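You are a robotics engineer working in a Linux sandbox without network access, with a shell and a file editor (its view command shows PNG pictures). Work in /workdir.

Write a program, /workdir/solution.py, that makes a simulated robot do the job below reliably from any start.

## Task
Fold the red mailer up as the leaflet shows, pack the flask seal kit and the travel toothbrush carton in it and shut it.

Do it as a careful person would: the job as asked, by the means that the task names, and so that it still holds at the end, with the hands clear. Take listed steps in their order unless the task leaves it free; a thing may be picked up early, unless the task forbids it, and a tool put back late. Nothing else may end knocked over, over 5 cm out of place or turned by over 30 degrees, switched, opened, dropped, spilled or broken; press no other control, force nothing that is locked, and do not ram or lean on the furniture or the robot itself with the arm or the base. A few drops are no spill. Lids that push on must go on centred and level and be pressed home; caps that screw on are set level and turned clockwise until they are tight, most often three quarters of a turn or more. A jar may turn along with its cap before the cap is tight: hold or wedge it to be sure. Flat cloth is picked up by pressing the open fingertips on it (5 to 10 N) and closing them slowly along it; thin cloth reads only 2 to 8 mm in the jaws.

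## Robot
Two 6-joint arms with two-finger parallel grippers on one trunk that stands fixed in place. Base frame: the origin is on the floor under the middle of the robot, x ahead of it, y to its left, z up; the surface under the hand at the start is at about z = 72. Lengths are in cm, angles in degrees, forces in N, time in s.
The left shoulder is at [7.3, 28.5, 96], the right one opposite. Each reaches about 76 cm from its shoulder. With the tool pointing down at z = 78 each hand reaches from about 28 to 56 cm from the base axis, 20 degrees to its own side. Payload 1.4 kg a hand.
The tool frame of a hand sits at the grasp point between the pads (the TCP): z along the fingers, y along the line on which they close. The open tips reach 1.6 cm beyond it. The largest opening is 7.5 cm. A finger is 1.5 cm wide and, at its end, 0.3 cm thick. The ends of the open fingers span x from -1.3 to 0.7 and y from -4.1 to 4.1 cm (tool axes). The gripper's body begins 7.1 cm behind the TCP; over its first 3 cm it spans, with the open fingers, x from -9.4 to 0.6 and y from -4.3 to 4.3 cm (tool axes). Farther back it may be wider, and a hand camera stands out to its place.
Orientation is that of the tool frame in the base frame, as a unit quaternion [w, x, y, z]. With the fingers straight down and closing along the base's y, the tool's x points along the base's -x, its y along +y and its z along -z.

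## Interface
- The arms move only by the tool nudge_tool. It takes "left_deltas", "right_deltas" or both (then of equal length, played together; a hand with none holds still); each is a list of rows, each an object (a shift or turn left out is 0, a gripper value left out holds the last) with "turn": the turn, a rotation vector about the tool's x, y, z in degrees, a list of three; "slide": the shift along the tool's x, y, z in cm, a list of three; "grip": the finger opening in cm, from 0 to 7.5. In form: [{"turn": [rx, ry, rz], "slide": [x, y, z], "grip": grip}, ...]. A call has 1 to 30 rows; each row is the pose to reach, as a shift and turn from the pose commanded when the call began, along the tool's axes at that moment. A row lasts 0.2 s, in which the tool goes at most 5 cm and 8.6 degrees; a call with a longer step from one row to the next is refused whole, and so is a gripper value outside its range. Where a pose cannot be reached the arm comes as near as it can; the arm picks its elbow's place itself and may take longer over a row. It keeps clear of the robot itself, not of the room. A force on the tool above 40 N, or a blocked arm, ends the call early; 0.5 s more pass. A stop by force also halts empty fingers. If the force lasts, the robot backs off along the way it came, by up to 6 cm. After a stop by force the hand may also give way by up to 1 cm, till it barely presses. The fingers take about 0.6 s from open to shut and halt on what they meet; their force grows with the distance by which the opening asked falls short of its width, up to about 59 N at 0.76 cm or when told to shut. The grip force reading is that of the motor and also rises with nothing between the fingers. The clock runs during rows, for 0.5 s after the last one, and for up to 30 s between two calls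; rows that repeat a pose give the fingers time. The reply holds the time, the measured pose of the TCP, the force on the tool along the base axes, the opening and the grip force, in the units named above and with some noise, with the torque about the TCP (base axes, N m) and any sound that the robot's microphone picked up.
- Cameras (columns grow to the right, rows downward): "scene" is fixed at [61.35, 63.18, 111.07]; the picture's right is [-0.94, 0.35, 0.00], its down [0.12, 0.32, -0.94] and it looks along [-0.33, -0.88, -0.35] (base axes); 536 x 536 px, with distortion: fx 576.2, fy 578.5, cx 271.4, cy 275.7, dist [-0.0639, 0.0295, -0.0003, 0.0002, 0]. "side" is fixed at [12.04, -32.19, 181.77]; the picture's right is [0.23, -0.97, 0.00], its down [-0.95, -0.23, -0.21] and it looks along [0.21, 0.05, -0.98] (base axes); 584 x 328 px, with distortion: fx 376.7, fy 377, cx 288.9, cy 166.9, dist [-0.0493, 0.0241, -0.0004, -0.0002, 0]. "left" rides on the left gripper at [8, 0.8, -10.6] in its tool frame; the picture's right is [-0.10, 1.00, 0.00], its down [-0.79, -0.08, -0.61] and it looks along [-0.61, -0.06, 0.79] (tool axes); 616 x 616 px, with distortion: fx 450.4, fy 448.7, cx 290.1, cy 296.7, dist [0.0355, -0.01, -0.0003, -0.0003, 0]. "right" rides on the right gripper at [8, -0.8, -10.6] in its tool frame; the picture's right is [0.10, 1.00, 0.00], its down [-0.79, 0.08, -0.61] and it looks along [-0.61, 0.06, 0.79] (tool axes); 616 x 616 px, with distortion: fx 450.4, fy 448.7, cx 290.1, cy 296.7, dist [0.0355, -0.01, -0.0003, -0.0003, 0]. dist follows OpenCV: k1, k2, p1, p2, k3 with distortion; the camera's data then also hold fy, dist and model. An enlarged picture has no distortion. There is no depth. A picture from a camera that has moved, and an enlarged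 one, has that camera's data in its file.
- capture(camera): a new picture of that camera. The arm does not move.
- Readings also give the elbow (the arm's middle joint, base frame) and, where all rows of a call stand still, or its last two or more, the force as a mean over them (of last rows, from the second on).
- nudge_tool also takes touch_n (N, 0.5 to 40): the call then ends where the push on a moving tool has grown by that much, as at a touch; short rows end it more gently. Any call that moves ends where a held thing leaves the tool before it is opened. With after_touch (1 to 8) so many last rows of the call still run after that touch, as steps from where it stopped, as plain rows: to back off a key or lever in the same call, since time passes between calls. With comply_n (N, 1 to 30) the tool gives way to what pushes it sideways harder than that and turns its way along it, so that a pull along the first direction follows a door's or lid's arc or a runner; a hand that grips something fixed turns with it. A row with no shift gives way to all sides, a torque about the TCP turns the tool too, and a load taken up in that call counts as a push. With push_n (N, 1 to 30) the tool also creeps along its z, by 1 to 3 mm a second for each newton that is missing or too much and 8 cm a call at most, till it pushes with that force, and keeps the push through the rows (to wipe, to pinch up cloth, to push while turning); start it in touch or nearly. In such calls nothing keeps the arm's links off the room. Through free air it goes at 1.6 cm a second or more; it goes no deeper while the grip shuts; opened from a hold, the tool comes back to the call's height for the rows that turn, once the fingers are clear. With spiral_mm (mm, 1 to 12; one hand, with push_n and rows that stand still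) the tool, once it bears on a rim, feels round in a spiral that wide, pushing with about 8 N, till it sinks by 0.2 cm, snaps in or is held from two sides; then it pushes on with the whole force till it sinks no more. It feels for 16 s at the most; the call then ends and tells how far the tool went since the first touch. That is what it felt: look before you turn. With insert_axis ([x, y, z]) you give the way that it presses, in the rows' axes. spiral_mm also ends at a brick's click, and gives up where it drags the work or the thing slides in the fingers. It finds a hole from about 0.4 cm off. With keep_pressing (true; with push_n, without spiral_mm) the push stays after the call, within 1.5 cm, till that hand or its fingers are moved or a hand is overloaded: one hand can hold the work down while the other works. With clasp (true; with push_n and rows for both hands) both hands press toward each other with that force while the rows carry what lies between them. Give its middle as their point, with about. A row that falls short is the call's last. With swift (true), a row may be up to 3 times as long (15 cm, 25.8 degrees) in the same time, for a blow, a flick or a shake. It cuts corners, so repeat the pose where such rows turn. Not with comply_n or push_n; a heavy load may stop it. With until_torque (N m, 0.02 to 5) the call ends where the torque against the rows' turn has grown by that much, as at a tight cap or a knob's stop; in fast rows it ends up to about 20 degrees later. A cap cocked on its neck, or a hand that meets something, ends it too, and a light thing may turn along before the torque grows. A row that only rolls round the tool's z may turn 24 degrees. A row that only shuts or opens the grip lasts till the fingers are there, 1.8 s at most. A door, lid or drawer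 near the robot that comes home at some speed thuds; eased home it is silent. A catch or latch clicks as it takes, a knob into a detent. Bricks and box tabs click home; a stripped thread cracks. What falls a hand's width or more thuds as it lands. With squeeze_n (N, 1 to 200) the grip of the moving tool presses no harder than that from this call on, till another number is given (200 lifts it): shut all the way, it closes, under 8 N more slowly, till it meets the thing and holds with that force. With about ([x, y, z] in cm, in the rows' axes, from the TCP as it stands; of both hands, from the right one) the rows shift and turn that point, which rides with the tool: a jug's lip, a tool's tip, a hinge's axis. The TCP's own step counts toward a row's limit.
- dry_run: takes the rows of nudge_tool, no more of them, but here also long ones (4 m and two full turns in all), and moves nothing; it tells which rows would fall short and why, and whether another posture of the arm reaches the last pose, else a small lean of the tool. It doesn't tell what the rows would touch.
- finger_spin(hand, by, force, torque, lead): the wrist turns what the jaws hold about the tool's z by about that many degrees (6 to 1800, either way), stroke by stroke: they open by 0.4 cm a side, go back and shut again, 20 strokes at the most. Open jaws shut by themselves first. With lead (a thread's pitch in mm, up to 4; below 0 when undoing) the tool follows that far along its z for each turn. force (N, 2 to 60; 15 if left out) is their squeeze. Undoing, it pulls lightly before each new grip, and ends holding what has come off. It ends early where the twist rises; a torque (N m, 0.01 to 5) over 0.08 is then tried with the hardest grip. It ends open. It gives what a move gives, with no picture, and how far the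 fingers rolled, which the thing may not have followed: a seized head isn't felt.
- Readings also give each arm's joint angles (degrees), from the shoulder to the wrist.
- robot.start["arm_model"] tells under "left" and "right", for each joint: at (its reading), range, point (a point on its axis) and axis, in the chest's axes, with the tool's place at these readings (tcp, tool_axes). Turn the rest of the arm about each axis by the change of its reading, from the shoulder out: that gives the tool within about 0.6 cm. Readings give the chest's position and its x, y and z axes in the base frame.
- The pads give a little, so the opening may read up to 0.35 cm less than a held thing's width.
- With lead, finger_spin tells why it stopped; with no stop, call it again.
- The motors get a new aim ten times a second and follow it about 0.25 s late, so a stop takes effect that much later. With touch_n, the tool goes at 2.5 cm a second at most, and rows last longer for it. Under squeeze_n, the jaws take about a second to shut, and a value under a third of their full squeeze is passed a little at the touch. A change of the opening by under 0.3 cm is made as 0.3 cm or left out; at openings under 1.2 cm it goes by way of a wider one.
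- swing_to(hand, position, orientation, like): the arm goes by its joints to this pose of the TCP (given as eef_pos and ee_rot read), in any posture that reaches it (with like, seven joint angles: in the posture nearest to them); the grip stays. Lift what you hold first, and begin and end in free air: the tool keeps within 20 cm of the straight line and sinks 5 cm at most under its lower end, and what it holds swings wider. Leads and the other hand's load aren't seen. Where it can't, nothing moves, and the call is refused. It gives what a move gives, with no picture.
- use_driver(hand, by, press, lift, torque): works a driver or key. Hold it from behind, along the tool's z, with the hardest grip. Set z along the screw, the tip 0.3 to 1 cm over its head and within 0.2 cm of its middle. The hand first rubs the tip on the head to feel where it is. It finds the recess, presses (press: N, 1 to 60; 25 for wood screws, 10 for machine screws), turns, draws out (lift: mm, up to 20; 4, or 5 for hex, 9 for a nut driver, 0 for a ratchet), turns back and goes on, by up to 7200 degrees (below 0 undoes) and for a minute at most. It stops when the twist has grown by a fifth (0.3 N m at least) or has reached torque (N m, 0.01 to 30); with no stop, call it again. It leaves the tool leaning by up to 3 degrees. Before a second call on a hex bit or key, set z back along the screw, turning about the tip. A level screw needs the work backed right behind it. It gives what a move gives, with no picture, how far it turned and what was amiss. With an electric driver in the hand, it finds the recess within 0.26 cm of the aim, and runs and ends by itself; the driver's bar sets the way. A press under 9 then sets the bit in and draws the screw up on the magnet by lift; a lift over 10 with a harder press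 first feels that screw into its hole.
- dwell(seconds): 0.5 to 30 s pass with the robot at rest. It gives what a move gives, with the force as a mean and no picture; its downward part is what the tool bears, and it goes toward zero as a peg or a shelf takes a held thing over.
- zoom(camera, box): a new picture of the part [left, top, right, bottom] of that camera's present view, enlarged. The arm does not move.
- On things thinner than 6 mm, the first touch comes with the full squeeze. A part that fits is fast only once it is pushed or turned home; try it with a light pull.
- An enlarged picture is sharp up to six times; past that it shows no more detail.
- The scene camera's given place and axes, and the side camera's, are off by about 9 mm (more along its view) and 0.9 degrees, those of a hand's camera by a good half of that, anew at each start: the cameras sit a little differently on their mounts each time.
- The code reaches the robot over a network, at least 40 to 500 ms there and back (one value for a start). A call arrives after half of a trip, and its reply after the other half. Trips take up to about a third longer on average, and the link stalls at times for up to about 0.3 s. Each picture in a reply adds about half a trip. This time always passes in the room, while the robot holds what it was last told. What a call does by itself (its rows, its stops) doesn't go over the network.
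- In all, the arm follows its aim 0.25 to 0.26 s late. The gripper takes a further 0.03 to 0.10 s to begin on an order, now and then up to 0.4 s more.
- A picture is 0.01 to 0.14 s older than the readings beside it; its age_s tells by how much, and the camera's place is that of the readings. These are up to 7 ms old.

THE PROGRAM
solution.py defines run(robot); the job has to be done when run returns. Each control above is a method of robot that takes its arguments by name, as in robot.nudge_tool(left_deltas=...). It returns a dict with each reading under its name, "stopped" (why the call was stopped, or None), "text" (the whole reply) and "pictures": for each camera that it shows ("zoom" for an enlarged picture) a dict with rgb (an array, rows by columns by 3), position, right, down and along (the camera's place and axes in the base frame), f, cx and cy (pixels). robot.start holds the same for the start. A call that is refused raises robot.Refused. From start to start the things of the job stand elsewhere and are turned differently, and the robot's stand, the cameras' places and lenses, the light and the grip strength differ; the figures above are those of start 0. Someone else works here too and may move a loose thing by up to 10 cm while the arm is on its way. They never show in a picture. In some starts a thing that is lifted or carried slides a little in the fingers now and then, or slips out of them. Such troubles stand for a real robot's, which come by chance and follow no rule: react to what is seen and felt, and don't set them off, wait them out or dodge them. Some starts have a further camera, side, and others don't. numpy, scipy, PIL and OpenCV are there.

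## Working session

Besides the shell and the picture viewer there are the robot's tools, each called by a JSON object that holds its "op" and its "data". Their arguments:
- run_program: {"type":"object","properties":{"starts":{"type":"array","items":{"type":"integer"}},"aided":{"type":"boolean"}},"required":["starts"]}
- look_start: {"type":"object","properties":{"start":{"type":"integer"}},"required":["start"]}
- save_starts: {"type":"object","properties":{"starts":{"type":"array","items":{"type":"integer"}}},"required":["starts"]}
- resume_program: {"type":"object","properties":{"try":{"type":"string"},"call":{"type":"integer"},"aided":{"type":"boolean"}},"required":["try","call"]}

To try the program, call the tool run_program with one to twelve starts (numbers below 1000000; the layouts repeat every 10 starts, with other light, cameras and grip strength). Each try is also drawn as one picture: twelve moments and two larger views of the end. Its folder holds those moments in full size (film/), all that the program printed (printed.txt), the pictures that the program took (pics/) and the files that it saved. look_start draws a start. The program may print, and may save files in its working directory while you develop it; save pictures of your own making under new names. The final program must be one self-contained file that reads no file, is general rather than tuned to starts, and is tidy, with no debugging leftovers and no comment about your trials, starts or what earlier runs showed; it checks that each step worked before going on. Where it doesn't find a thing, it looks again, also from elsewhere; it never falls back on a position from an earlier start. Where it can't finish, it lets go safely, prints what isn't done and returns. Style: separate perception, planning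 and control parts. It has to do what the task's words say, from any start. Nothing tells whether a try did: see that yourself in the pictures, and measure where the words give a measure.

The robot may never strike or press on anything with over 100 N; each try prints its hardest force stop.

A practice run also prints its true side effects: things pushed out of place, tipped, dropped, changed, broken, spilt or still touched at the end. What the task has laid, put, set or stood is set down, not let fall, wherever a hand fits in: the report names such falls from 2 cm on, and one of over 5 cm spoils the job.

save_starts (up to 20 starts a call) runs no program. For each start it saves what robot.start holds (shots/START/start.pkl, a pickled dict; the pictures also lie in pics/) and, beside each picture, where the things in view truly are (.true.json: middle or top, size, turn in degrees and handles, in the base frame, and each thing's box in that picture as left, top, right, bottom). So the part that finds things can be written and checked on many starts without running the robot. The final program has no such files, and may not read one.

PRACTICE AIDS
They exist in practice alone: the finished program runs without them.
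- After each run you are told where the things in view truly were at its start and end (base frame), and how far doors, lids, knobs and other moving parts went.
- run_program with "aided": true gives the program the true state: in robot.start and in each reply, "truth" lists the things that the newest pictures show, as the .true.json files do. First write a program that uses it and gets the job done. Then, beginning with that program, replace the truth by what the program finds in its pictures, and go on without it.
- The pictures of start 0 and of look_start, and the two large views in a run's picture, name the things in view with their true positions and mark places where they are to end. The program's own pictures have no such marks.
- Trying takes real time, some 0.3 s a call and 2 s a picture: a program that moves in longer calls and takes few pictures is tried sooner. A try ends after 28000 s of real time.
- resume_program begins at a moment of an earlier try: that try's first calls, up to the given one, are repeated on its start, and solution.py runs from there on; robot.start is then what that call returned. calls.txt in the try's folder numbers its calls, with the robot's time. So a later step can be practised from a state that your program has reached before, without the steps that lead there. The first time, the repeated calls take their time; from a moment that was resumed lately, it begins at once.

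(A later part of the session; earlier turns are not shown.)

{"op": "run_program", "data": {"starts": [70,71,72,73,74,75,76,77,78,79]}}

```text
start 70: the program ran to its end; ended at 1596 s after 576 calls; force stops 0; side effects: none; picture: runs/104_start70/film.png
truly, at the start (base frame, cm): red mailer middle [34.9, -13.3, 72.1], turned -64.0 degrees; flask seal kit middle [46.3, 14.6, 72.9], turned 47.0 degrees; red mailer inside top [35.3, -13.2, 72.3], turned -64.0 degrees; travel toothbrush carton middle [29.6, -39.0, 72.9], turned 44.0 degrees; red mailer left inner wall middle [26.1, 4.5, 72.1], turned to -0.0 degrees (shut 90.0, open 0.0); red mailer left wall top middle [27.6, 1.4, 72.1], turned to -0.0 degrees (shut 90.0, open 0.0); red mailer left outer wall middle [29.2, -1.7, 72.1], turned to -0.0 degrees (shut 90.0, open 0.0); red mailer left back ear middle [37.0, 0.8, 72.1], turned to 0.0 degrees (shut 90.0, open 0.0); red mailer left front ear middle [22.4, -6.4, 72.1], turned to -0.0 degrees (shut 90.0, open 0.0); red mailer left lid wing middle [44.8, 3.8, 72.1], turned to 0.0 degrees (shut 90.0, open 0.0); red mailer right front ear middle [32.8, -27.5, 72.1], turned to -0.0 degrees (shut 90.0, open 0.0); red mailer back wall middle [42.4, -9.7, 72.1], turned to -0.0 degrees (shut 90.0, open 0.0); red mailer front wall middle [27.5, -17.0, 72.1], turned to 0.0 degrees (shut 90.0, open 0.0); red mailer right outer wall middle [40.7, -25.0, 72.1], turned to -0.0 degrees (shut 90.0, open 0.0); red mailer right wall top middle [42.2, -28.1, 72.1], turned to -0.0 degrees (shut 90.0, open 0.0); red mailer right inner wall middle [43.7, -31.2, 72.1], turned to -0.0 degrees (shut 90.0, open 0.0)
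truly, at the end (base frame, cm): red mailer middle [40.2, 0.0, 72.1], turned -60.0 degrees; red mailer inside top [40.6, 0.2, 72.3], turned -60.0 degrees; travel toothbrush carton middle [39.6, -0.2, 75.0], turned 121.0 degrees; red mailer left wall top middle [35.5, 8.3, 78.5], turned to 85.4 degrees (shut 90.0, open 0.0); red mailer left back ear middle [37.9, 9.7, 75.1], turned to 89.5 degrees (shut 90.0, open 0.0); red mailer left outer wall middle [35.3, 8.6, 75.3], turned to 89.6 degrees (shut 90.0, open 0.0); red mailer left inner wall middle [35.7, 7.9, 75.4], turned to 93.9 degrees (shut 90.0, open 0.0); red mailer left lid wing middle [36.0, 7.7, 75.9], turned to 89.1 degrees (shut 90.0, open 0.0); red mailer left front ear middle [32.9, 6.8, 75.2], turned to 89.4 degrees (shut 90.0, open 0.0); red mailer right wall top middle [45.0, -8.2, 78.4], turned to 94.1 degrees (shut 90.0, open 0.0); leaflet middle [66.0, -54.8, 85.3], turned -92.0 degrees; red mailer right outer wall middle [45.1, -8.5, 75.3], turned to 89.6 degrees (shut 90.0, open 0.0); red mailer right inner wall middle [44.8, -7.9, 75.3], turned to 85.2 degrees (shut 90.0, open 0.0); red mailer right lid wing middle [44.7, -7.5, 75.9], turned to 89.0 degrees (shut 90.0, open 0.0); red mailer front wall middle [35.7, -2.6, 75.3], turned to 89.2 degrees (shut 90.0, open 0.0); red mailer tuck flap middle [36.0, -2.4, 75.2], turned to 88.1 degrees (shut 90.0, open 0.0)
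truly, parts that move: red mailer left inner wall turns from 90 (shut) to 0 (open) degrees: -0 at the start, -0 to 111.1 on the way, 93.9 at the end; red mailer left wall top turns from 90 (shut) to 0 (open) degrees: -0 at the start, -0 to 96.1 on the way, 85.4 at the end; red mailer left outer wall turns from 90 (shut) to 0 (open) degrees: -0 at the start, -0 to 90.4 on the way, 89.6 at the end; red mailer left back ear turns from 90 (shut) to 0 (open) degrees: 0 at the start, -27.9 to 137.8 on the way, 89.5 at the end; red mailer left front ear turns from 90 (shut) to 0 (open) degrees: -0 at the start, -13.8 to 138.2 on the way, 89.4 at the end; red mailer left lid wing turns from 90 (shut) to 0 (open) degrees: 0 at the start, 0 to 144.9 on the way, 89.1 at the end; red mailer right front ear turns from 90 (shut) to 0 (open) degrees: -0 at the start, -13.8 to 142.6 on the way, 89.4 at the end; red mailer back wall turns from 90 (shut) to 0 (open) degrees: -0 at the start, -0 to 146.8 on the way, 91.2 at the end
The mailer is folded, packed and shut.

start 71: the program ran to its end; ended at 1533 s after 563 calls; force stops 0; side effects: none; picture: runs/104_start71/film.png
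truly, at the start (base frame, cm): red mailer middle [44.7, -8.7, 72.1], turned -168.0 degrees; flask seal kit middle [47.6, 17.2, 72.9], turned -114.0 degrees; red mailer inside top [44.8, -9.1, 72.3], turned -168.0 degrees; travel toothbrush carton middle [41.7, -53.1, 72.9], turned -21.0 degrees; red mailer right lid wing middle [37.4, -27.1, 72.1], turned to 0.0 degrees (shut 90.0, open 0.0); red mailer right back ear middle [34.9, -19.2, 72.1], turned to 0.0 degrees (shut 90.0, open 0.0); red mailer right inner wall middle [25.3, -12.9, 72.1], turned to -0.0 degrees (shut 90.0, open 0.0); red mailer right wall top middle [28.6, -12.2, 72.1], turned to -0.0 degrees (shut 90.0, open 0.0); red mailer right outer wall middle [32.0, -11.5, 72.1], turned to -0.0 degrees (shut 90.0, open 0.0); red mailer lid middle [48.2, -24.8, 72.1], turned to -0.0 degrees (shut 90.0, open 0.0); red mailer back wall middle [46.4, -16.9, 72.1], turned to -0.0 degrees (shut 90.0, open 0.0); red mailer tuck flap middle [49.8, -32.4, 72.1], turned to -0.0 degrees (shut 90.0, open 0.0); red mailer right front ear middle [31.5, -3.3, 72.1], turned to -0.0 degrees (shut 90.0, open 0.0); red mailer front wall middle [42.9, -0.7, 72.1], turned to 0.0 degrees (shut 90.0, open 0.0); red mailer left lid wing middle [58.9, -22.5, 72.1], turned to 0.0 degrees (shut 90.0, open 0.0); red mailer left back ear middle [57.9, -14.2, 72.1], turned to 0.0 degrees (shut 90.0, open 0.0)
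truly, at the end (base frame, cm): red mailer middle [40.6, 0.3, 72.1], turned -59.0 degrees; flask seal kit middle [40.4, 0.6, 73.2], turned -150.0 degrees; red mailer inside top [41.0, 0.5, 72.3], turned -59.0 degrees; travel toothbrush carton middle [40.2, -0.2, 75.0], turned 121.0 degrees; red mailer left wall top middle [35.8, 8.5, 78.5], turned to 85.5 degrees (shut 90.0, open 0.0); red mailer left back ear middle [38.2, 9.9, 75.1], turned to 89.5 degrees (shut 90.0, open 0.0); red mailer left outer wall middle [35.6, 8.7, 75.3], turned to 89.6 degrees (shut 90.0, open 0.0); red mailer left inner wall middle [36.0, 8.1, 75.4], turned to 93.8 degrees (shut 90.0, open 0.0); red mailer left lid wing middle [36.3, 7.9, 75.9], turned to 89.1 degrees (shut 90.0, open 0.0); red mailer left front ear middle [33.2, 7.0, 75.2], turned to 89.4 degrees (shut 90.0, open 0.0); red mailer right front ear middle [43.0, -9.4, 75.2], turned to 89.4 degrees (shut 90.0, open 0.0); red mailer right wall top middle [45.5, -7.9, 78.4], turned to 94.2 degrees (shut 90.0, open 0.0); red mailer right outer wall middle [45.7, -8.2, 75.3], turned to 89.6 degrees (shut 90.0, open 0.0); red mailer right inner wall middle [45.3, -7.6, 75.3], turned to 85.1 degrees (shut 90.0, open 0.0); red mailer right lid wing middle [45.2, -7.2, 75.9], turned to 89.0 degrees (shut 90.0, open 0.0); red mailer right back ear middle [47.9, -6.5, 75.1], turned to 89.5 degrees (shut 90.0, open 0.0)
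truly, parts that move: red mailer right lid wing turns from 90 (shut) to 0 (open) degrees: 0 at the start, 0 to 147.8 on the way, 89 at the end; red mailer right back ear turns from 90 (shut) to 0 (open) degrees: 0 at the start, -27.9 to 148.3 on the way, 89.5 at the end; red mailer right inner wall turns from 90 (shut) to 0 (open) degrees: -0 at the start, -0 to 110.9 on the way, 85.1 at the end; red mailer right wall top turns from 90 (shut) to 0 (open) degrees: -0 at the start, -0 to 98.2 on the way, 94.2 at the end; red mailer right outer wall turns from 90 (shut) to 0 (open) degrees: -0 at the start, -0 to 90.4 on the way, 89.6 at the end; red mailer lid turns from 90 (shut) to 0 (open) degrees: -0 at the start, -23.7 to 91.5 on the way, 91.4 at the end; red mailer back wall turns from 90 (shut) to 0 (open) degrees: -0 at the start, -0 to 146.8 on the way, 91.2 at the end; red mailer tuck flap turns from 90 (shut) to 0 (open) degrees: -0 at the start, -0 to 125.4 on the way, 88.1 at the end
The mailer is folded, packed and shut.

start 72: the program ran to its end; ended at 1709 s after 600 calls; force stops 0; side effects: none; picture: runs/104_start72/film.png
truly, at the start (base frame, cm): red mailer middle [45.7, -7.1, 72.1], turned -82.0 degrees; flask seal kit middle [49.7, 29.4, 72.9], turned -55.0 degrees; red mailer inside top [46.1, -7.1, 72.3], turned -82.0 degrees; travel toothbrush carton middle [35.4, -37.1, 72.9], turned -119.0 degrees; red mailer right front ear middle [39.2, -19.8, 72.1], turned to -0.0 degrees (shut 90.0, open 0.0); red mailer right outer wall middle [47.4, -20.0, 72.1], turned to -0.0 degrees (shut 90.0, open 0.0); red mailer right wall top middle [47.9, -23.5, 72.1], turned to -0.0 degrees (shut 90.0, open 0.0); red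 mailer front wall middle [37.5, -8.2, 72.1], turned to 0.0 degrees (shut 90.0, open 0.0); red mailer right inner wall middle [48.3, -26.8, 72.1], turned to -0.0 degrees (shut 90.0, open 0.0); red mailer right back ear middle [55.3, -17.7, 72.1], turned to 0.0 degrees (shut 90.0, open 0.0); red mailer back wall middle [54.0, -6.0, 72.1], turned to -0.0 degrees (shut 90.0, open 0.0); red mailer left front ear middle [36.1, 3.5, 72.1], turned to -0.0 degrees (shut 90.0, open 0.0); red mailer right lid wing middle [63.5, -15.9, 72.1], turned to 0.0 degrees (shut 90.0, open 0.0); red mailer left outer wall middle [44.0, 5.8, 72.1], turned to -0.0 degrees (shut 90.0, open 0.0); red mailer lid middle [62.0, -5.0, 72.1], turned to -0.0 degrees (shut 90.0, open 0.0); red mailer left back ear middle [52.3, 5.6, 72.1], turned to 0.0 degrees (shut 90.0, open 0.0)
truly, at the end (base frame, cm): red mailer middle [39.0, 0.8, 72.1], turned -58.0 degrees; flask seal kit middle [38.9, 0.9, 73.2], turned 32.0 degrees; red mailer inside top [39.4, 1.0, 72.3], turned -58.0 degrees; travel toothbrush carton middle [38.5, 0.5, 75.0], turned -59.0 degrees; red mailer left wall top middle [34.1, 8.9, 78.5], turned to 83.9 degrees (shut 90.0, open 0.0); red mailer left back ear middle [36.5, 10.4, 75.1], turned to 89.5 degrees (shut 90.0, open 0.0); red mailer left outer wall middle [33.9, 9.2, 75.3], turned to 89.6 degrees (shut 90.0, open 0.0); red mailer left inner wall middle [34.3, 8.6, 75.5], turned to 95.5 degrees (shut 90.0, open 0.0); red mailer left lid wing middle [34.6, 8.3, 75.9], turned to 89.1 degrees (shut 90.0, open 0.0); red mailer left front ear middle [31.6, 7.3, 75.2], turned to 89.4 degrees (shut 90.0, open 0.0); red mailer right front ear middle [41.5, -8.9, 75.2], turned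 to 89.4 degrees (shut 90.0, open 0.0); red mailer right wall top middle [44.0, -7.3, 78.4], turned to 93.6 degrees (shut 90.0, open 0.0); red mailer right outer wall middle [44.2, -7.6, 75.3], turned to 89.6 degrees (shut 90.0, open 0.0); red mailer right inner wall middle [43.8, -7.0, 75.3], turned to 85.8 degrees (shut 90.0, open 0.0); red mailer right lid wing middle [43.7, -6.6, 75.9], turned to 89.0 degrees (shut 90.0, open 0.0); red mailer right back ear middle [46.4, -5.9, 75.1], turned to 89.5 degrees (shut 90.0, open 0.0)
truly, parts that move: red mailer right front ear turns from 90 (shut) to 0 (open) degrees: -0 at the start, -20.9 to 139.2 on the way, 89.4 at the end; red mailer right outer wall turns from 90 (shut) to 0 (open) degrees: -0 at the start, -0 to 90.4 on the way, 89.6 at the end; red mailer right wall top turns from 90 (shut) to 0 (open) degrees: -0 at the start, -0 to 94.3 on the way, 93.6 at the end; red mailer front wall turns from 90 (shut) to 0 (open) degrees: 0 at the start, 0 to 145.6 on the way, 89.2 at the end; red mailer right inner wall turns from 90 (shut) to 0 (open) degrees: -0 at the start, -0 to 110.9 on the way, 85.8 at the end; red mailer right back ear turns from 90 (shut) to 0 (open) degrees: 0 at the start, -27.9 to 145.1 on the way, 89.5 at the end; red mailer back wall turns from 90 (shut) to 0 (open) degrees: -0 at the start, -0 to 147 on the way, 91.2 at the end; red mailer left front ear turns from 90 (shut) to 0 (open) degrees: -0 at the start, -20.9 to 142.1 on the way, 89.4 at the end
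The mailer is folded, packed and shut.

start 73: the program ran to its end; ended at 1778 s after 614 calls; force stops 0; side effects: none; picture: runs/104_start73/film.png
truly, at the start (base frame, cm): red mailer middle [45.6, -2.0, 72.1], turned -33.0 degrees; flask seal kit middle [36.4, 27.3, 72.9], turned 81.0 degrees; red mailer inside top [45.8, -1.6, 72.3], turned -33.0 degrees; travel toothbrush carton middle [45.0, -31.4, 72.9], turned 48.0 degrees; red mailer left lid wing middle [45.3, 17.8, 72.1], turned to 0.0 degrees (shut 90.0, open 0.0)
truly, at the end (base frame, cm): red mailer middle [40.6, -0.1, 72.1], turned -59.0 degrees; flask seal kit middle [40.8, -0.1, 73.2], turned -149.0 degrees; red mailer inside top [40.9, 0.1, 72.3], turned -59.0 degrees; travel toothbrush carton middle [39.9, -0.2, 75.0], turned 121.0 degrees; red mailer left wall top middle [35.7, 8.1, 78.5], turned to 85.2 degrees (shut 90.0, open 0.0); red mailer left back ear middle [38.1, 9.5, 75.1], turned to 89.5 degrees (shut 90.0, open 0.0); red mailer left outer wall middle [35.5, 8.4, 75.3], turned to 89.6 degrees (shut 90.0, open 0.0); red mailer left inner wall middle [35.9, 7.8, 75.4], turned to 94.1 degrees (shut 90.0, open 0.0); red mailer left lid wing middle [36.2, 7.5, 75.9], turned to 89.1 degrees (shut 90.0, open 0.0); red mailer right front ear middle [42.9, -9.8, 75.2], turned to 89.4 degrees (shut 90.0, open 0.0); red mailer left front ear middle [33.2, 6.6, 75.2], turned to 89.4 degrees (shut 90.0, open 0.0); red mailer right wall top middle [45.4, -8.3, 78.4], turned to 94.0 degrees (shut 90.0, open 0.0); red mailer right outer wall middle [45.6, -8.6, 75.3], turned to 89.6 degrees (shut 90.0, open 0.0); red mailer right inner wall middle [45.2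, -8.0, 75.3], turned to 85.3 degrees (shut 90.0, open 0.0); red mailer right lid wing middle [45.2, -7.5, 75.9], turned to 89.0 degrees (shut 90.0, open 0.0); red mailer right back ear middle [47.9, -6.8, 75.1], turned to 89.5 degrees (shut 90.0, open 0.0)
truly, parts that move: red mailer left lid wing turns from 90 (shut) to 0 (open) degrees: 0 at the start, 0 to 150.1 on the way, 89.1 at the end; red mailer right front ear turns from 90 (shut) to 0 (open) degrees: -0 at the start, -14.9 to 141.5 on the way, 89.4 at the end; red mailer front wall turns from 90 (shut) to 0 (open) degrees: 0 at the start, 0 to 143.5 on the way, 89.2 at the end; red mailer left front ear turns from 90 (shut) to 0 (open) degrees: -0 at the start, -14.9 to 139.2 on the way, 89.4 at the end; red mailer right outer wall turns from 90 (shut) to 0 (open) degrees: -0 at the start, -0 to 90.4 on the way, 89.6 at the end; red mailer right wall top turns from 90 (shut) to 0 (open) degrees: -0 at the start, -0 to 94 on the way, 94 at the end; red mailer left back ear turns from 90 (shut) to 0 (open) degrees: 0 at the start, -27.9 to 141.5 on the way, 89.5 at the end; red mailer tuck flap turns from 90 (shut) to 0 (open) degrees: -0 at the start, -0 to 124.6 on the way, 88.2 at the end
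The mailer is folded, packed and shut.

start 74: the program ran to its end; ended at 1730 s after 590 calls; force stops 0; side effects: none; picture: runs/104_start74/film.png
truly, at the start (base frame, cm): red mailer middle [45.6, 6.1, 72.1], turned -102.0 degrees; flask seal kit middle [56.2, 40.2, 72.9], turned -168.0 degrees; red mailer inside top [46.0, 6.0, 72.3], turned -102.0 degrees; travel toothbrush carton middle [52.6, -21.5, 72.9], turned -156.0 degrees; red mailer right inner wall middle [41.3, -13.3, 72.1], turned to -0.0 degrees (shut 90.0, open 0.0); red mailer right wall top middle [42.0, -10.0, 72.1], turned to -0.0 degrees (shut 90.0, open 0.0); red mailer left front ear middle [40.2, 19.3, 72.1], turned to -0.0 degrees (shut 90.0, open 0.0); red mailer left inner wall middle [49.9, 25.5, 72.1], turned to -0.0 degrees (shut 90.0, open 0.0)
truly, at the end (base frame, cm): red mailer middle [39.4, 0.9, 72.1], turned -58.0 degrees; flask seal kit middle [39.6, 0.8, 73.2], turned -149.0 degrees; red mailer inside top [39.8, 1.2, 72.3], turned -58.0 degrees; travel toothbrush carton middle [38.8, 0.6, 75.0], turned -57.0 degrees; red mailer left wall top middle [34.4, 9.0, 78.5], turned to 84.8 degrees (shut 90.0, open 0.0); red mailer left back ear middle [36.8, 10.5, 75.1], turned to 89.5 degrees (shut 90.0, open 0.0); red mailer left outer wall middle [34.2, 9.3, 75.3], turned to 89.6 degrees (shut 90.0, open 0.0); red mailer left inner wall middle [34.6, 8.7, 75.4], turned to 94.5 degrees (shut 90.0, open 0.0); red mailer left lid wing middle [35.0, 8.4, 75.9], turned to 89.1 degrees (shut 90.0, open 0.0); red mailer right front ear middle [42.0, -8.7, 75.2], turned to 89.4 degrees (shut 90.0, open 0.0); red mailer left front ear middle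 [31.9, 7.5, 75.2], turned to 89.4 degrees (shut 90.0, open 0.0); red mailer right wall top middle [44.5, -7.1, 78.4], turned to 94.1 degrees (shut 90.0, open 0.0); red mailer right outer wall middle [44.6, -7.4, 75.3], turned to 89.6 degrees (shut 90.0, open 0.0); red mailer right inner wall middle [44.3, -6.8, 75.3], turned to 85.3 degrees (shut 90.0, open 0.0); red mailer right lid wing middle [44.2, -6.4, 75.9], turned to 89.0 degrees (shut 90.0, open 0.0); red mailer right back ear middle [46.9, -5.6, 75.1], turned to 89.5 degrees (shut 90.0, open 0.0)
truly, parts that move: red mailer right inner wall turns from 90 (shut) to 0 (open) degrees: -0 at the start, -0 to 109.9 on the way, 85.3 at the end; red mailer right wall top turns from 90 (shut) to 0 (open) degrees: -0 at the start, -0 to 98.1 on the way, 94.1 at the end; red mailer left front ear turns from 90 (shut) to 0 (open) degrees: -0 at the start, -22.7 to 143.2 on the way, 89.4 at the end; red mailer left inner wall turns from 90 (shut) to 0 (open) degrees: -0 at the start, -0 to 111 on the way, 94.5 at the end; red mailer right outer wall turns from 90 (shut) to 0 (open) degrees: -0 at the start, -0 to 90.4 on the way, 89.6 at the end; red mailer right front ear turns from 90 (shut) to 0 (open) degrees: -0 at the start, -22.7 to 141.4 on the way, 89.4 at the end; red mailer right back ear turns from 90 (shut) to 0 (open) degrees: 0 at the start, -25.6 to 143.7 on the way, 89.5 at the end; red mailer left wall top turns from 90 (shut) to 0 (open) degrees: -0 at the start, -0 to 95.1 on the way, 84.8 at the end
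The mailer is folded, packed and shut.

start 75: the program ran to its end; ended at 1598 s after 571 calls; force stops 0; side effects: none; picture: runs/104_start75/film.png
truly, at the start (base frame, cm): red mailer middle [37.6, -3.2, 72.1], turned -121.0 degrees; flask seal kit middle [39.0, 17.9, 72.9], turned 44.0 degrees; red mailer inside top [37.9, -3.4, 72.3], turned -121.0 degrees; travel toothbrush carton middle [36.4, -32.4, 72.9], turned -157.0 degrees; red mailer left front ear middle [36.5, 11.1, 72.1], turned to -0.0 degrees (shut 90.0, open 0.0); red mailer left outer wall middle [44.2, 8.0, 72.1], turned to -0.0 degrees (shut 90.0, open 0.0); red mailer left wall top middle [45.9, 11.0, 72.1], turned to -0.0 degrees (shut 90.0, open 0.0); red mailer left inner wall middle [47.7, 13.9, 72.1], turned to -0.0 degrees (shut 90.0, open 0.0); red mailer front wall middle [30.4, 1.0, 72.1], turned to 0.0 degrees (shut 90.0, open 0.0); red mailer left back ear middle [50.6, 2.8, 72.1], turned to 0.0 degrees (shut 90.0, open 0.0); red mailer back wall middle [44.7, -7.4, 72.1], turned to -0.0 degrees (shut 90.0, open 0.0); red mailer left lid wing middle [57.3, -2.1, 72.1], turned to 0.0 degrees (shut 90.0, open 0.0); red mailer right front ear middle [24.6, -9.2, 72.1], turned to -0.0 degrees (shut 90.0, open 0.0); red mailer right outer wall middle [31.0, -14.4, 72.1], turned to -0.0 degrees (shut 90.0, open 0.0); red mailer lid middle [51.7, -11.6, 72.1], turned to -0.0 degrees (shut 90.0, open 0.0); red mailer right back ear middle [38.6, -17.5, 72.1], turned to 0.0 degrees (shut 90.0, open 0.0)
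truly, at the end (base frame, cm): red mailer middle [40.7, 1.0, 72.1], turned -59.0 degrees; flask seal kit middle [40.8, 1.0, 73.2], turned 31.0 degrees; red mailer inside top [41.0, 1.2, 72.3], turned -59.0 degrees; travel toothbrush carton middle [40.1, 1.1, 75.0], turned -59.0 degrees; red mailer left wall top middle [35.8, 9.2, 78.5], turned to 85.0 degrees (shut 90.0, open 0.0); red mailer left back ear middle [38.2, 10.6, 75.1], turned to 89.5 degrees (shut 90.0, open 0.0); red mailer left outer wall middle [35.6, 9.5, 75.3], turned to 89.6 degrees (shut 90.0, open 0.0); red mailer left inner wall middle [36.0, 8.8, 75.4], turned to 94.4 degrees (shut 90.0, open 0.0); red mailer left lid wing middle [36.3, 8.6, 75.9], turned to 89.1 degrees (shut 90.0, open 0.0); red mailer right front ear middle [43.1, -8.6, 75.2], turned to 89.4 degrees (shut 90.0, open 0.0); red mailer left front ear middle [33.3, 7.7, 75.2], turned to 89.4 degrees (shut 90.0, open 0.0); red mailer right wall top middle [45.6, -7.1, 78.4], turned to 92.0 degrees (shut 90.0, open 0.0); red mailer right outer wall middle [45.8, -7.4, 75.3], turned to 89.6 degrees (shut 90.0, open 0.0); red mailer right inner wall middle [45.4, -6.8, 75.4], turned to 87.4 degrees (shut 90.0, open 0.0); red mailer right lid wing middle [45.3, -6.4, 75.9], turned to 89.3 degrees (shut 90.0, open 0.0); red mailer right back ear middle [48.0, -5.7, 75.1], turned to 89.5 degrees (shut 90.0, open 0.0)
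truly, parts that move: red mailer left front ear turns from 90 (shut) to 0 (open) degrees: -0 at the start, -16.5 to 139.9 on the way, 89.4 at the end; red mailer left outer wall turns from 90 (shut) to 0 (open) degrees: -0 at the start, -0 to 90.4 on the way, 89.6 at the end; red mailer left wall top turns from 90 (shut) to 0 (open) degrees: -0 at the start, -0 to 88.4 on the way, 85 at the end; red mailer left inner wall turns from 90 (shut) to 0 (open) degrees: -0 at the start, -0 to 110.7 on the way, 94.4 at the end; red mailer front wall turns from 90 (shut) to 0 (open) degrees: 0 at the start, 0 to 143.9 on the way, 89.2 at the end; red mailer left back ear turns from 90 (shut) to 0 (open) degrees: 0 at the start, -26.5 to 138.2 on the way, 89.5 at the end; red mailer back wall turns from 90 (shut) to 0 (open) degrees: -0 at the start, -0 to 145.9 on the way, 91.2 at the end; red mailer left lid wing turns from 90 (shut) to 0 (open) degrees: 0 at the start, 0 to 145.8 on the way, 89.1 at the end
The mailer is folded, packed and shut.

start 76: the program ran to its end; ended at 1741 s after 569 calls; force stops 0; side effects: none; picture: runs/104_start76/film.png
truly, at the start (base frame, cm): red mailer middle [44.7, -3.1, 72.1], turned 180.0 degrees; flask seal kit middle [55.3, 23.2, 72.9], turned 89.0 degrees; red mailer inside top [44.7, -3.5, 72.3], turned 180.0 degrees; travel toothbrush carton middle [39.6, -40.7, 72.9], turned 108.0 degrees; red mailer right front ear middle [33.0, 5.1, 72.1], turned to -0.0 degrees (shut 90.0, open 0.0); red mailer right lid wing middle [33.7, -19.5, 72.1], turned to 0.0 degrees (shut 90.0, open 0.0); red mailer tuck flap middle [44.7, -27.3, 72.1], turned to -0.0 degrees (shut 90.0, open 0.0); red mailer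 lid middle [44.7, -19.5, 72.1], turned to -0.0 degrees (shut 90.0, open 0.0); red mailer right outer wall middle [31.7, -3.1, 72.1], turned to -0.0 degrees (shut 90.0, open 0.0); red mailer front wall middle [44.7, 5.2, 72.1], turned to 0.0 degrees (shut 90.0, open 0.0); red mailer right wall top middle [28.2, -3.1, 72.1], turned to -0.0 degrees (shut 90.0, open 0.0); red mailer right inner wall middle [24.8, -3.1, 72.1], turned to -0.0 degrees (shut 90.0, open 0.0); red mailer right back ear middle [33.0, -11.2, 72.1], turned to 0.0 degrees (shut 90.0, open 0.0); red mailer back wall middle [44.7, -11.4, 72.1], turned to -0.0 degrees (shut 90.0, open 0.0); red mailer left lid wing middle [55.7, -19.5, 72.1], turned to 0.0 degrees (shut 90.0, open 0.0); red mailer left front ear middle [56.5, 5.0, 72.1], turned to -0.0 degrees (shut 90.0, open 0.0)
truly, at the end (base frame, cm): red mailer middle [41.1, 0.4, 72.1], turned -59.0 degrees; flask seal kit middle [41.1, 0.3, 73.2], turned -149.0 degrees; red mailer inside top [41.4, 0.6, 72.3], turned -59.0 degrees; travel toothbrush carton middle [40.2, 0.2, 75.0], turned -59.0 degrees; red mailer left wall top middle [36.2, 8.5, 78.5], turned to 85.5 degrees (shut 90.0, open 0.0); red mailer left back ear middle [38.6, 10.0, 75.1], turned to 89.5 degrees (shut 90.0, open 0.0); red mailer left outer wall middle [36.0, 8.8, 75.3], turned to 89.6 degrees (shut 90.0, open 0.0); red mailer left inner wall middle [36.4, 8.2, 75.4], turned to 93.8 degrees (shut 90.0, open 0.0); red mailer left lid wing middle [36.7, 7.9, 75.9], turned to 89.1 degrees (shut 90.0, open 0.0); red mailer left front ear middle [33.7, 7.0, 75.2], turned to 89.4 degrees (shut 90.0, open 0.0); red mailer right front ear middle [43.4, -9.3, 75.2], turned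 to 89.4 degrees (shut 90.0, open 0.0); red mailer right wall top middle [45.9, -7.8, 78.4], turned to 94.1 degrees (shut 90.0, open 0.0); red mailer right outer wall middle [46.1, -8.1, 75.3], turned to 89.6 degrees (shut 90.0, open 0.0); red mailer right inner wall middle [45.7, -7.5, 75.3], turned to 85.2 degrees (shut 90.0, open 0.0); red mailer right lid wing middle [45.7, -7.1, 75.9], turned to 89.0 degrees (shut 90.0, open 0.0); red mailer right back ear middle [48.4, -6.4, 75.1], turned to 89.5 degrees (shut 90.0, open 0.0)
truly, parts that move: red mailer right front ear turns from 90 (shut) to 0 (open) degrees: -0 at the start, -15.9 to 141.1 on the way, 89.4 at the end; red mailer right lid wing turns from 90 (shut) to 0 (open) degrees: 0 at the start, 0 to 145.8 on the way, 89 at the end; red mailer tuck flap turns from 90 (shut) to 0 (open) degrees: -0 at the start, -0 to 118.8 on the way, 88.1 at the end; red mailer lid turns from 90 (shut) to 0 (open) degrees: -0 at the start, -22.8 to 91.5 on the way, 91.5 at the end; red mailer right outer wall turns from 90 (shut) to 0 (open) degrees: -0 at the start, -0 to 90.4 on the way, 89.6 at the end; red mailer front wall turns from 90 (shut) to 0 (open) degrees: 0 at the start, 0 to 143.7 on the way, 89.2 at the end; red mailer right wall top turns from 90 (shut) to 0 (open) degrees: -0 at the start, -0 to 97.5 on the way, 94.1 at the end; red mailer right inner wall turns from 90 (shut) to 0 (open) degrees: -0 at the start, -0 to 110.3 on the way, 85.2 at the end
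The mailer is folded, packed and shut.

start 77: the program ran to its end; ended at 1780 s after 665 calls; force stops 0; side effects: none; picture: runs/104_start77/film.png
truly, at the start (base frame, cm): red mailer middle [45.8, -12.2, 72.1], turned -125.0 degrees; flask seal kit middle [41.7, 11.8, 72.9], turned -44.0 degrees; red mailer inside top [46.2, -12.5, 72.3], turned -125.0 degrees; travel toothbrush carton middle [46.1, -41.4, 72.9], turned -32.0 degrees; red mailer right inner wall middle [34.4, -28.5, 72.1], turned to -0.0 degrees (shut 90.0, open 0.0); red mailer right wall top middle [36.4, -25.7, 72.1], turned to -0.0 degrees (shut 90.0, open 0.0)
truly, at the end (base frame, cm): red mailer middle [39.7, 0.2, 72.1], turned -59.0 degrees; flask seal kit middle [39.7, 0.1, 73.2], turned 31.0 degrees; red mailer inside top [40.1, 0.4, 72.3], turned -59.0 degrees; travel toothbrush carton middle [39.1, -0.6, 75.0], turned 121.0 degrees; red mailer left wall top middle [34.9, 8.4, 78.5], turned to 85.1 degrees (shut 90.0, open 0.0); red mailer left back ear middle [37.3, 9.8, 75.1], turned to 89.5 degrees (shut 90.0, open 0.0); red mailer left outer wall middle [34.7, 8.6, 75.3], turned to 89.6 degrees (shut 90.0, open 0.0); red mailer left inner wall middle [35.1, 8.0, 75.4], turned to 94.3 degrees (shut 90.0, open 0.0); red mailer left lid wing middle [35.4, 7.8, 75.9], turned to 89.1 degrees (shut 90.0, open 0.0); red mailer right front ear middle [42.0, -9.5, 75.2], turned to 89.4 degrees (shut 90.0, open 0.0); red mailer left front ear middle [32.4, 6.9, 75.2], turned to 89.4 degrees (shut 90.0, open 0.0); red mailer right wall top middle [44.6, -8.0, 78.4], turned to 94.1 degrees (shut 90.0, open 0.0); red mailer right outer wall middle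 [44.7, -8.3, 75.3], turned to 89.6 degrees (shut 90.0, open 0.0); red mailer right inner wall middle [44.4, -7.7, 75.3], turned to 85.2 degrees (shut 90.0, open 0.0); red mailer right lid wing middle [44.3, -7.3, 75.9], turned to 89.0 degrees (shut 90.0, open 0.0); red mailer right back ear middle [47.0, -6.6, 75.1], turned to 89.5 degrees (shut 90.0, open 0.0)
truly, parts that move: red mailer right inner wall turns from 90 (shut) to 0 (open) degrees: -0 at the start, -0 to 111.1 on the way, 85.2 at the end; red mailer right wall top turns from 90 (shut) to 0 (open) degrees: -0 at the start, -0 to 94.1 on the way, 94.1 at the end; red mailer right outer wall turns from 90 (shut) to 0 (open) degrees: -0 at the start, -0 to 90.4 on the way, 89.6 at the end; red mailer right back ear turns from 90 (shut) to 0 (open) degrees: 0 at the start, -27.9 to 147.6 on the way, 89.5 at the end; red mailer right front ear turns from 90 (shut) to 0 (open) degrees: -0 at the start, -21.3 to 142.4 on the way, 89.4 at the end; red mailer right lid wing turns from 90 (shut) to 0 (open) degrees: 0 at the start, 0 to 142.1 on the way, 89 at the end; red mailer back wall turns from 90 (shut) to 0 (open) degrees: -0 at the start, -0 to 146.6 on the way, 91.2 at the end; red mailer lid turns from 90 (shut) to 0 (open) degrees: -0 at the start, -24.2 to 91.5 on the way, 91.4 at the end
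The mailer is folded, packed and shut.

start 78: the program ran to its end; ended at 1655 s after 561 calls; force stops 0; side effects: none; picture: runs/104_start78/film.png
truly, at the start (base frame, cm): red mailer middle [35.9, 4.5, 72.1], turned -110.0 degrees; flask seal kit middle [39.1, 36.9, 72.9], turned 34.0 degrees; red mailer inside top [36.3, 4.4, 72.3], turned -110.0 degrees; travel toothbrush carton middle [41.0, -35.6, 72.9], turned 34.0 degrees; red mailer left outer wall middle [40.4, 16.8, 72.1], turned to -0.0 degrees (shut 90.0, open 0.0); red mailer left front ear middle [32.3, 18.4, 72.1], turned to -0.0 degrees (shut 90.0, open 0.0); red mailer left wall top middle [41.6, 20.0, 72.1], turned to -0.0 degrees (shut 90.0, open 0.0); red mailer right inner wall middle [29.1, -14.1, 72.1], turned to -0.0 degrees (shut 90.0, open 0.0); red mailer right wall top middle [30.3, -10.9, 72.1], turned to -0.0 degrees (shut 90.0, open 0.0); red mailer right back ear middle [39.5, -9.3, 72.1], turned to 0.0 degrees (shut 90.0, open 0.0); red mailer right outer wall middle [31.5, -7.7, 72.1], turned to -0.0 degrees (shut 90.0, open 0.0); red mailer left inner wall middle [42.7, 23.2, 72.1], turned to -0.0 degrees (shut 90.0, open 0.0); red mailer left back ear middle [47.6, 12.8, 72.1], turned to 0.0 degrees (shut 90.0, open 0.0); red mailer front wall middle [28.2, 7.4, 72.1], turned to 0.0 degrees (shut 90.0, open 0.0); red mailer right lid wing middle [47.6, -11.4, 72.1], turned to 0.0 degrees (shut 90.0, open 0.0); red mailer right front ear middle [24.2, -3.7, 72.1], turned to -0.0 degrees (shut 90.0, open 0.0)
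truly, at the end (base frame, cm): red mailer middle [40.3, 0.2, 72.1], turned -59.0 degrees; flask seal kit middle [40.4, 0.2, 73.2], turned 30.0 degrees; red mailer inside top [40.6, 0.5, 72.3], turned -59.0 degrees; travel toothbrush carton middle [39.5, 0.1, 75.0], turned 120.0 degrees; red mailer left wall top middle [35.4, 8.4, 78.5], turned to 85.3 degrees (shut 90.0, open 0.0); red mailer left back ear middle [37.8, 9.9, 75.1], turned to 89.5 degrees (shut 90.0, open 0.0); red mailer left outer wall middle [35.2, 8.7, 75.3], turned to 89.6 degrees (shut 90.0, open 0.0); red mailer left inner wall middle [35.6, 8.1, 75.4], turned to 94.0 degrees (shut 90.0, open 0.0); red mailer left lid wing middle [35.9, 7.8, 75.9], turned to 89.1 degrees (shut 90.0, open 0.0); red mailer right front ear middle [42.7, -9.4, 75.2], turned to 89.4 degrees (shut 90.0, open 0.0); red mailer left front ear middle [32.9, 6.9, 75.2], turned to 89.4 degrees (shut 90.0, open 0.0); red mailer right wall top middle [45.2, -7.9, 78.4], turned to 93.7 degrees (shut 90.0, open 0.0); red mailer right outer wall middle [45.4, -8.2, 75.3], turned to 89.6 degrees (shut 90.0, open 0.0); red mailer right inner wall middle [45.0, -7.6, 75.3], turned to 85.6 degrees (shut 90.0, open 0.0); red mailer right back ear middle [47.6, -6.5, 75.1], turned to 89.5 degrees (shut 90.0, open 0.0); red mailer front wall middle [35.8, -2.4, 75.3], turned to 89.2 degrees (shut 90.0, open 0.0)
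truly, parts that move: red mailer left outer wall turns from 90 (shut) to 0 (open) degrees: -0 at the start, -0 to 90.4 on the way, 89.6 at the end; red mailer left front ear turns from 90 (shut) to 0 (open) degrees: -0 at the start, -14.5 to 140.6 on the way, 89.4 at the end; red mailer left wall top turns from 90 (shut) to 0 (open) degrees: -0 at the start, -0 to 92.8 on the way, 85.3 at the end; red mailer right inner wall turns from 90 (shut) to 0 (open) degrees: -0 at the start, -0 to 110.8 on the way, 85.6 at the end; red mailer right wall top turns from 90 (shut) to 0 (open) degrees: -0 at the start, -0 to 94.5 on the way, 93.7 at the end; red mailer right back ear turns from 90 (shut) to 0 (open) degrees: 0 at the start, -27.9 to 147.7 on the way, 89.5 at the end; red mailer right outer wall turns from 90 (shut) to 0 (open) degrees: -0 at the start, -0 to 90.4 on the way, 89.6 at the end; red mailer left inner wall turns from 90 (shut) to 0 (open) degrees: -0 at the start, -0 to 111.2 on the way, 94 at the end
The mailer is folded, packed and shut.

start 79: the program ran to its end; ended at 1823 s after 616 calls; force stops 0; side effects: none; picture: runs/104_start79/film.png
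truly, at the start (base frame, cm): red mailer middle [48.8, 11.6, 72.1], turned -146.0 degrees; flask seal kit middle [43.0, 41.6, 72.9], turned -86.0 degrees; red mailer inside top [49.1, 11.2, 72.3], turned -146.0 degrees; travel toothbrush carton middle [32.1, -31.7, 72.9], turned 136.0 degrees; red mailer front wall middle [44.2, 18.4, 72.1], turned to 0.0 degrees (shut 90.0, open 0.0); red mailer right front ear middle [34.5, 11.6, 72.1], turned to -0.0 degrees (shut 90.0, open 0.0); red mailer right outer wall middle [38.1, 4.2, 72.1], turned to -0.0 degrees (shut 90.0, open 0.0); red mailer left front ear middle [53.9, 24.9, 72.1], turned to -0.0 degrees (shut 90.0, open 0.0); red mailer right wall top middle [35.2, 2.2, 72.1], turned to -0.0 degrees (shut 90.0, open 0.0); red mailer right inner wall middle [32.4, 0.3, 72.1], turned to -0.0 degrees (shut 90.0, open 0.0); red mailer left outer wall middle [59.6, 18.9, 72.1], turned to -0.0 degrees (shut 90.0, open 0.0); red mailer back wall middle [53.5, 4.7, 72.1], turned to -0.0 degrees (shut 90.0, open 0.0); red mailer right back ear middle [43.8, -1.8, 72.1], turned to 0.0 degrees (shut 90.0, open 0.0); red mailer left wall top middle [62.4, 20.9, 72.1], turned to -0.0 degrees (shut 90.0, open 0.0); red mailer right lid wing middle [49.1, -8.2, 72.1], turned to 0.0 degrees (shut 90.0, open 0.0); red mailer left back ear middle [63.2, 11.5, 72.1], turned to 0.0 degrees (shut 90.0, open 0.0)
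truly, at the end (base frame, cm): red mailer middle [41.1, 0.3, 72.1], turned -60.0 degrees; flask seal kit middle [40.9, 0.4, 73.2], turned -150.0 degrees; red mailer inside top [41.4, 0.5, 72.3], turned -60.0 degrees; travel toothbrush carton middle [40.3, 0.3, 75.0], turned -59.0 degrees; red mailer left wall top middle [36.2, 8.6, 78.5], turned to 84.8 degrees (shut 90.0, open 0.0); red mailer left outer wall middle [36.1, 8.8, 75.3], turned to 89.6 degrees (shut 90.0, open 0.0); red mailer left inner wall middle [36.4, 8.2, 75.4], turned to 94.5 degrees (shut 90.0, open 0.0); red mailer left lid wing middle [36.8, 8.0, 75.9], turned to 89.1 degrees (shut 90.0, open 0.0); leaflet middle [67.4, -35.8, 85.3], turned -107.0 degrees; red mailer right wall top middle [45.9, -7.9, 78.4], turned to 93.6 degrees (shut 90.0, open 0.0); red mailer right outer wall middle [46.0, -8.2, 75.3], turned to 89.6 degrees (shut 90.0, open 0.0); red mailer right inner wall middle [45.7, -7.5, 75.3], turned to 85.8 degrees (shut 90.0, open 0.0); red mailer right lid wing middle [45.6, -7.1, 75.9], turned to 89.0 degrees (shut 90.0, open 0.0); red mailer front wall middle [36.6, -2.3, 75.3], turned to 89.2 degrees (shut 90.0, open 0.0); red mailer tuck flap middle [36.8, -2.1, 75.2], turned to 88.1 degrees (shut 90.0, open 0.0); red mailer back wall middle [45.4, 2.9, 75.3], turned to 91.2 degrees (shut 90.0, open 0.0)
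truly, parts that move: red mailer front wall turns from 90 (shut) to 0 (open) degrees: 0 at the start, 0 to 144.2 on the way, 89.2 at the end; red mailer right front ear turns from 90 (shut) to 0 (open) degrees: -0 at the start, -17.3 to 142.1 on the way, 89.4 at the end; red mailer right outer wall turns from 90 (shut) to 0 (open) degrees: -0 at the start, -0 to 90.4 on the way, 89.6 at the end; red mailer left front ear turns from 90 (shut) to 0 (open) degrees: -0 at the start, -17.3 to 141.1 on the way, 89.4 at the end; red mailer right wall top turns from 90 (shut) to 0 (open) degrees: -0 at the start, -0 to 94.2 on the way, 93.6 at the end; red mailer right inner wall turns from 90 (shut) to 0 (open) degrees: -0 at the start, -0 to 111.2 on the way, 85.8 at the end; red mailer left outer wall turns from 90 (shut) to 0 (open) degrees: -0 at the start, -0 to 90.4 on the way, 89.6 at the end; red mailer back wall turns from 90 (shut) to 0 (open) degrees: -0 at the start, -0 to 145.8 on the way, 91.2 at the end
The mailer is folded, packed and shut.
```

```bash
cd /workdir; cmp solution.py dev/final_104.py && echo same; ls runs/104_start70 runs/104_start70/film | head -40; head -3 runs/104_start70/calls.txt; cat runs/104_start7*/calls.txt | awk '{$1="";$2="";print}' | sort | uniq -c; python3 - <<'E'
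import cv2,numpy as np
t=[]
for n in range(70,80):
    im=cv2.imread(f'/workdir/runs/104_start{n}/film.png'); im=cv2.resize(im[600:],None,fx=0.6,fy=0.6,interpolation=cv2.INTER_AREA); cv2.putText(im,str(n),(4,24),0,0.9,(0,255,255),2); t.append(im)
cv2.imwrite('/tmp/ends.png',np.vstack([np.hstack(t[i:i+2]) for i in range(0,10,2)]))
E
```

```text
same
runs/104_start70:
calls.txt
film
film.png
pics
printed.txt
solution.py

runs/104_start70/film:
00_0s.png
01_47s.png
02_98s.png
03_163s.png
04_233s.png
05_330s.png
06_569s.png
07_785s.png
08_1021s.png
09_1201s.png
10_1413s.png
11_1596s.png
1 4.3 s nudge_tool
2 5.1 s swing_to
3 7.9 s nudge_tool
    895   s capture
    297   s dwell
   4683   s nudge_tool
     50   s swing_to
```

View /tmp/ends.png

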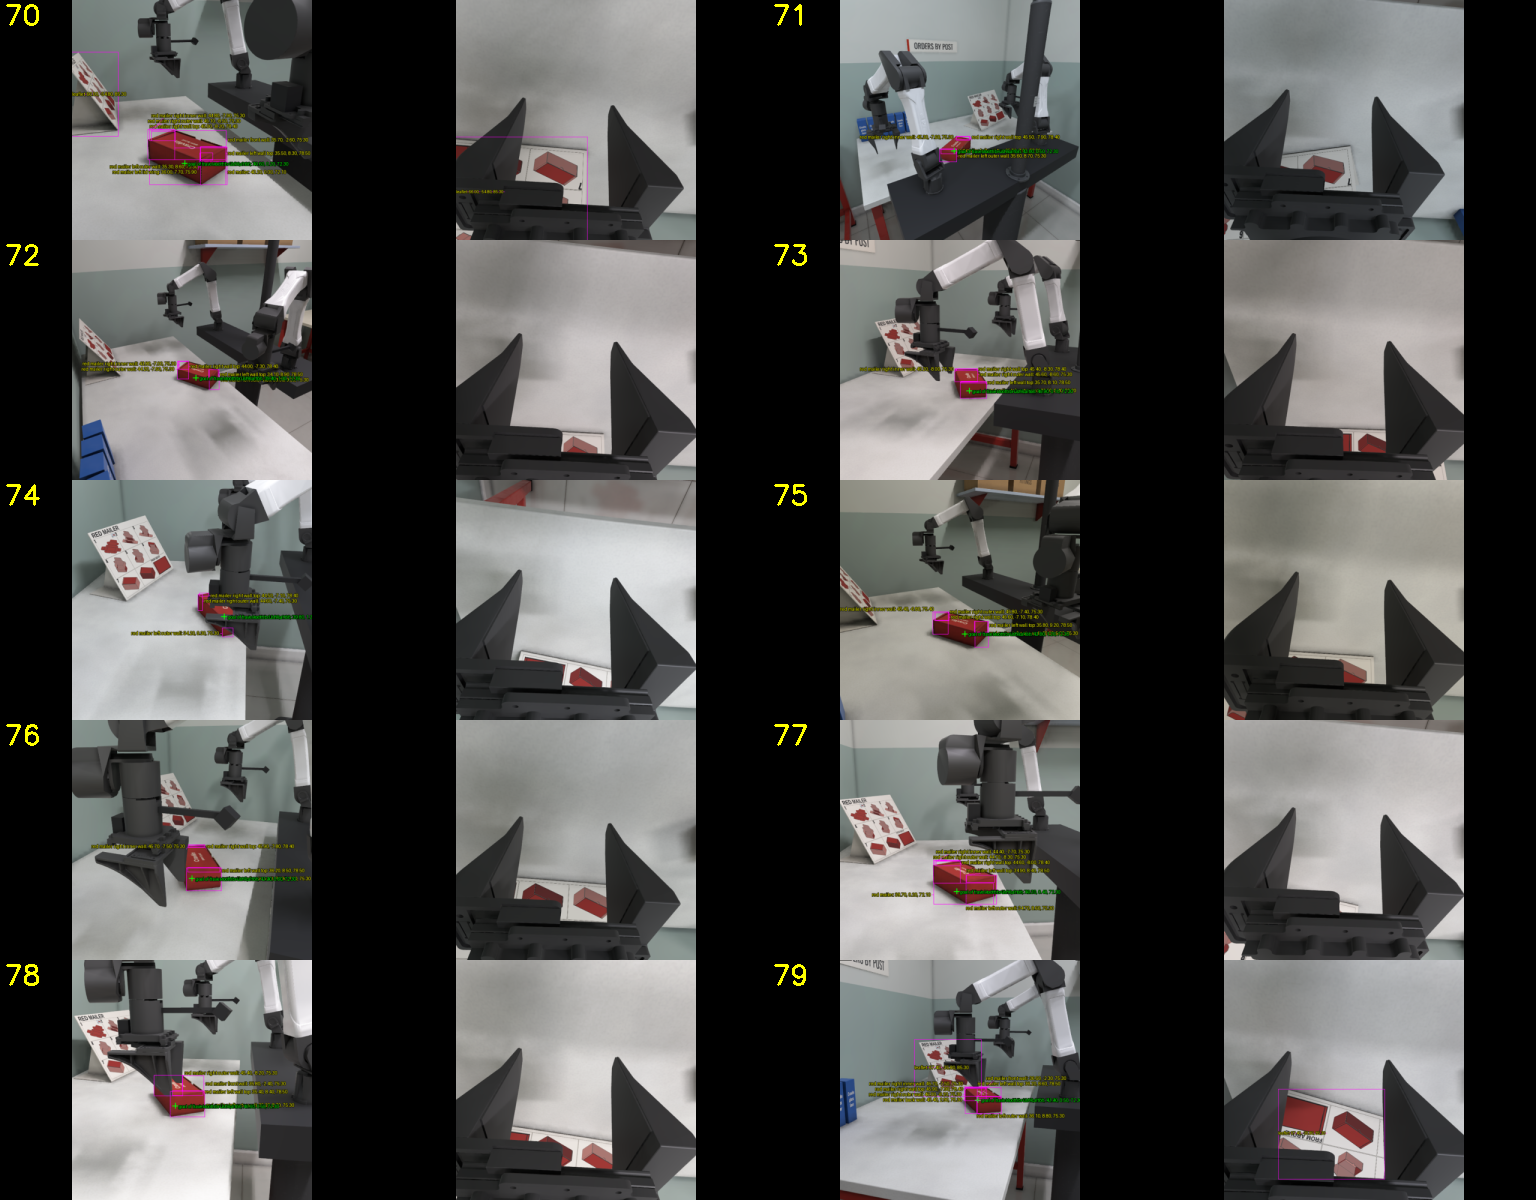

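```bash
cd /workdir; cmp solution.py dev/final_104.py && echo same; python3 -m py_compile solution.py && echo compiles; ls -d runs/104_*; for d in runs/104_start7*; do echo "$d calls=$(wc -l < $d/calls.txt) swing=$(grep -c swing_to $d/calls.txt) pics=$(ls $d/pics/*.png | wc -l)"; cat $d/printed.txt | tail -3; done; ls runs/104_start77; head -5 runs/104_start77/calls.txt | cut -c1-300
```

```text
same
compiles
runs/104_start70
runs/104_start71
runs/104_start72
runs/104_start73
runs/104_start74
runs/104_start75
runs/104_start76
runs/104_start77
runs/104_start78
runs/104_start79
runs/104_start70 calls=576 swing=6 pics=92
The mailer is folded, packed and shut.
runs/104_start71 calls=563 swing=4 pics=90
The mailer is folded, packed and shut.
runs/104_start72 calls=600 swing=6 pics=96
The mailer is folded, packed and shut.
runs/104_start73 calls=614 swing=6 pics=97
The mailer is folded, packed and shut.
runs/104_start74 calls=590 swing=6 pics=92
The mailer is folded, packed and shut.
runs/104_start75 calls=571 swing=6 pics=90
The mailer is folded, packed and shut.
runs/104_start76 calls=569 swing=2 pics=90
The mailer is folded, packed and shut.
runs/104_start77 calls=665 swing=6 pics=101
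The mailer is folded, packed and shut.
runs/104_start78 calls=561 swing=2 pics=90
The mailer is folded, packed and shut.
runs/104_start79 calls=616 swing=6 pics=97
The mailer is folded, packed and shut.
calls.txt
film
film.png
pics
printed.txt
solution.py
1 4.4 s nudge_tool
2 5.1 s swing_to
3 10.7 s nudge_tool
4 11.5 s swing_to
5 11.5 s capture
```

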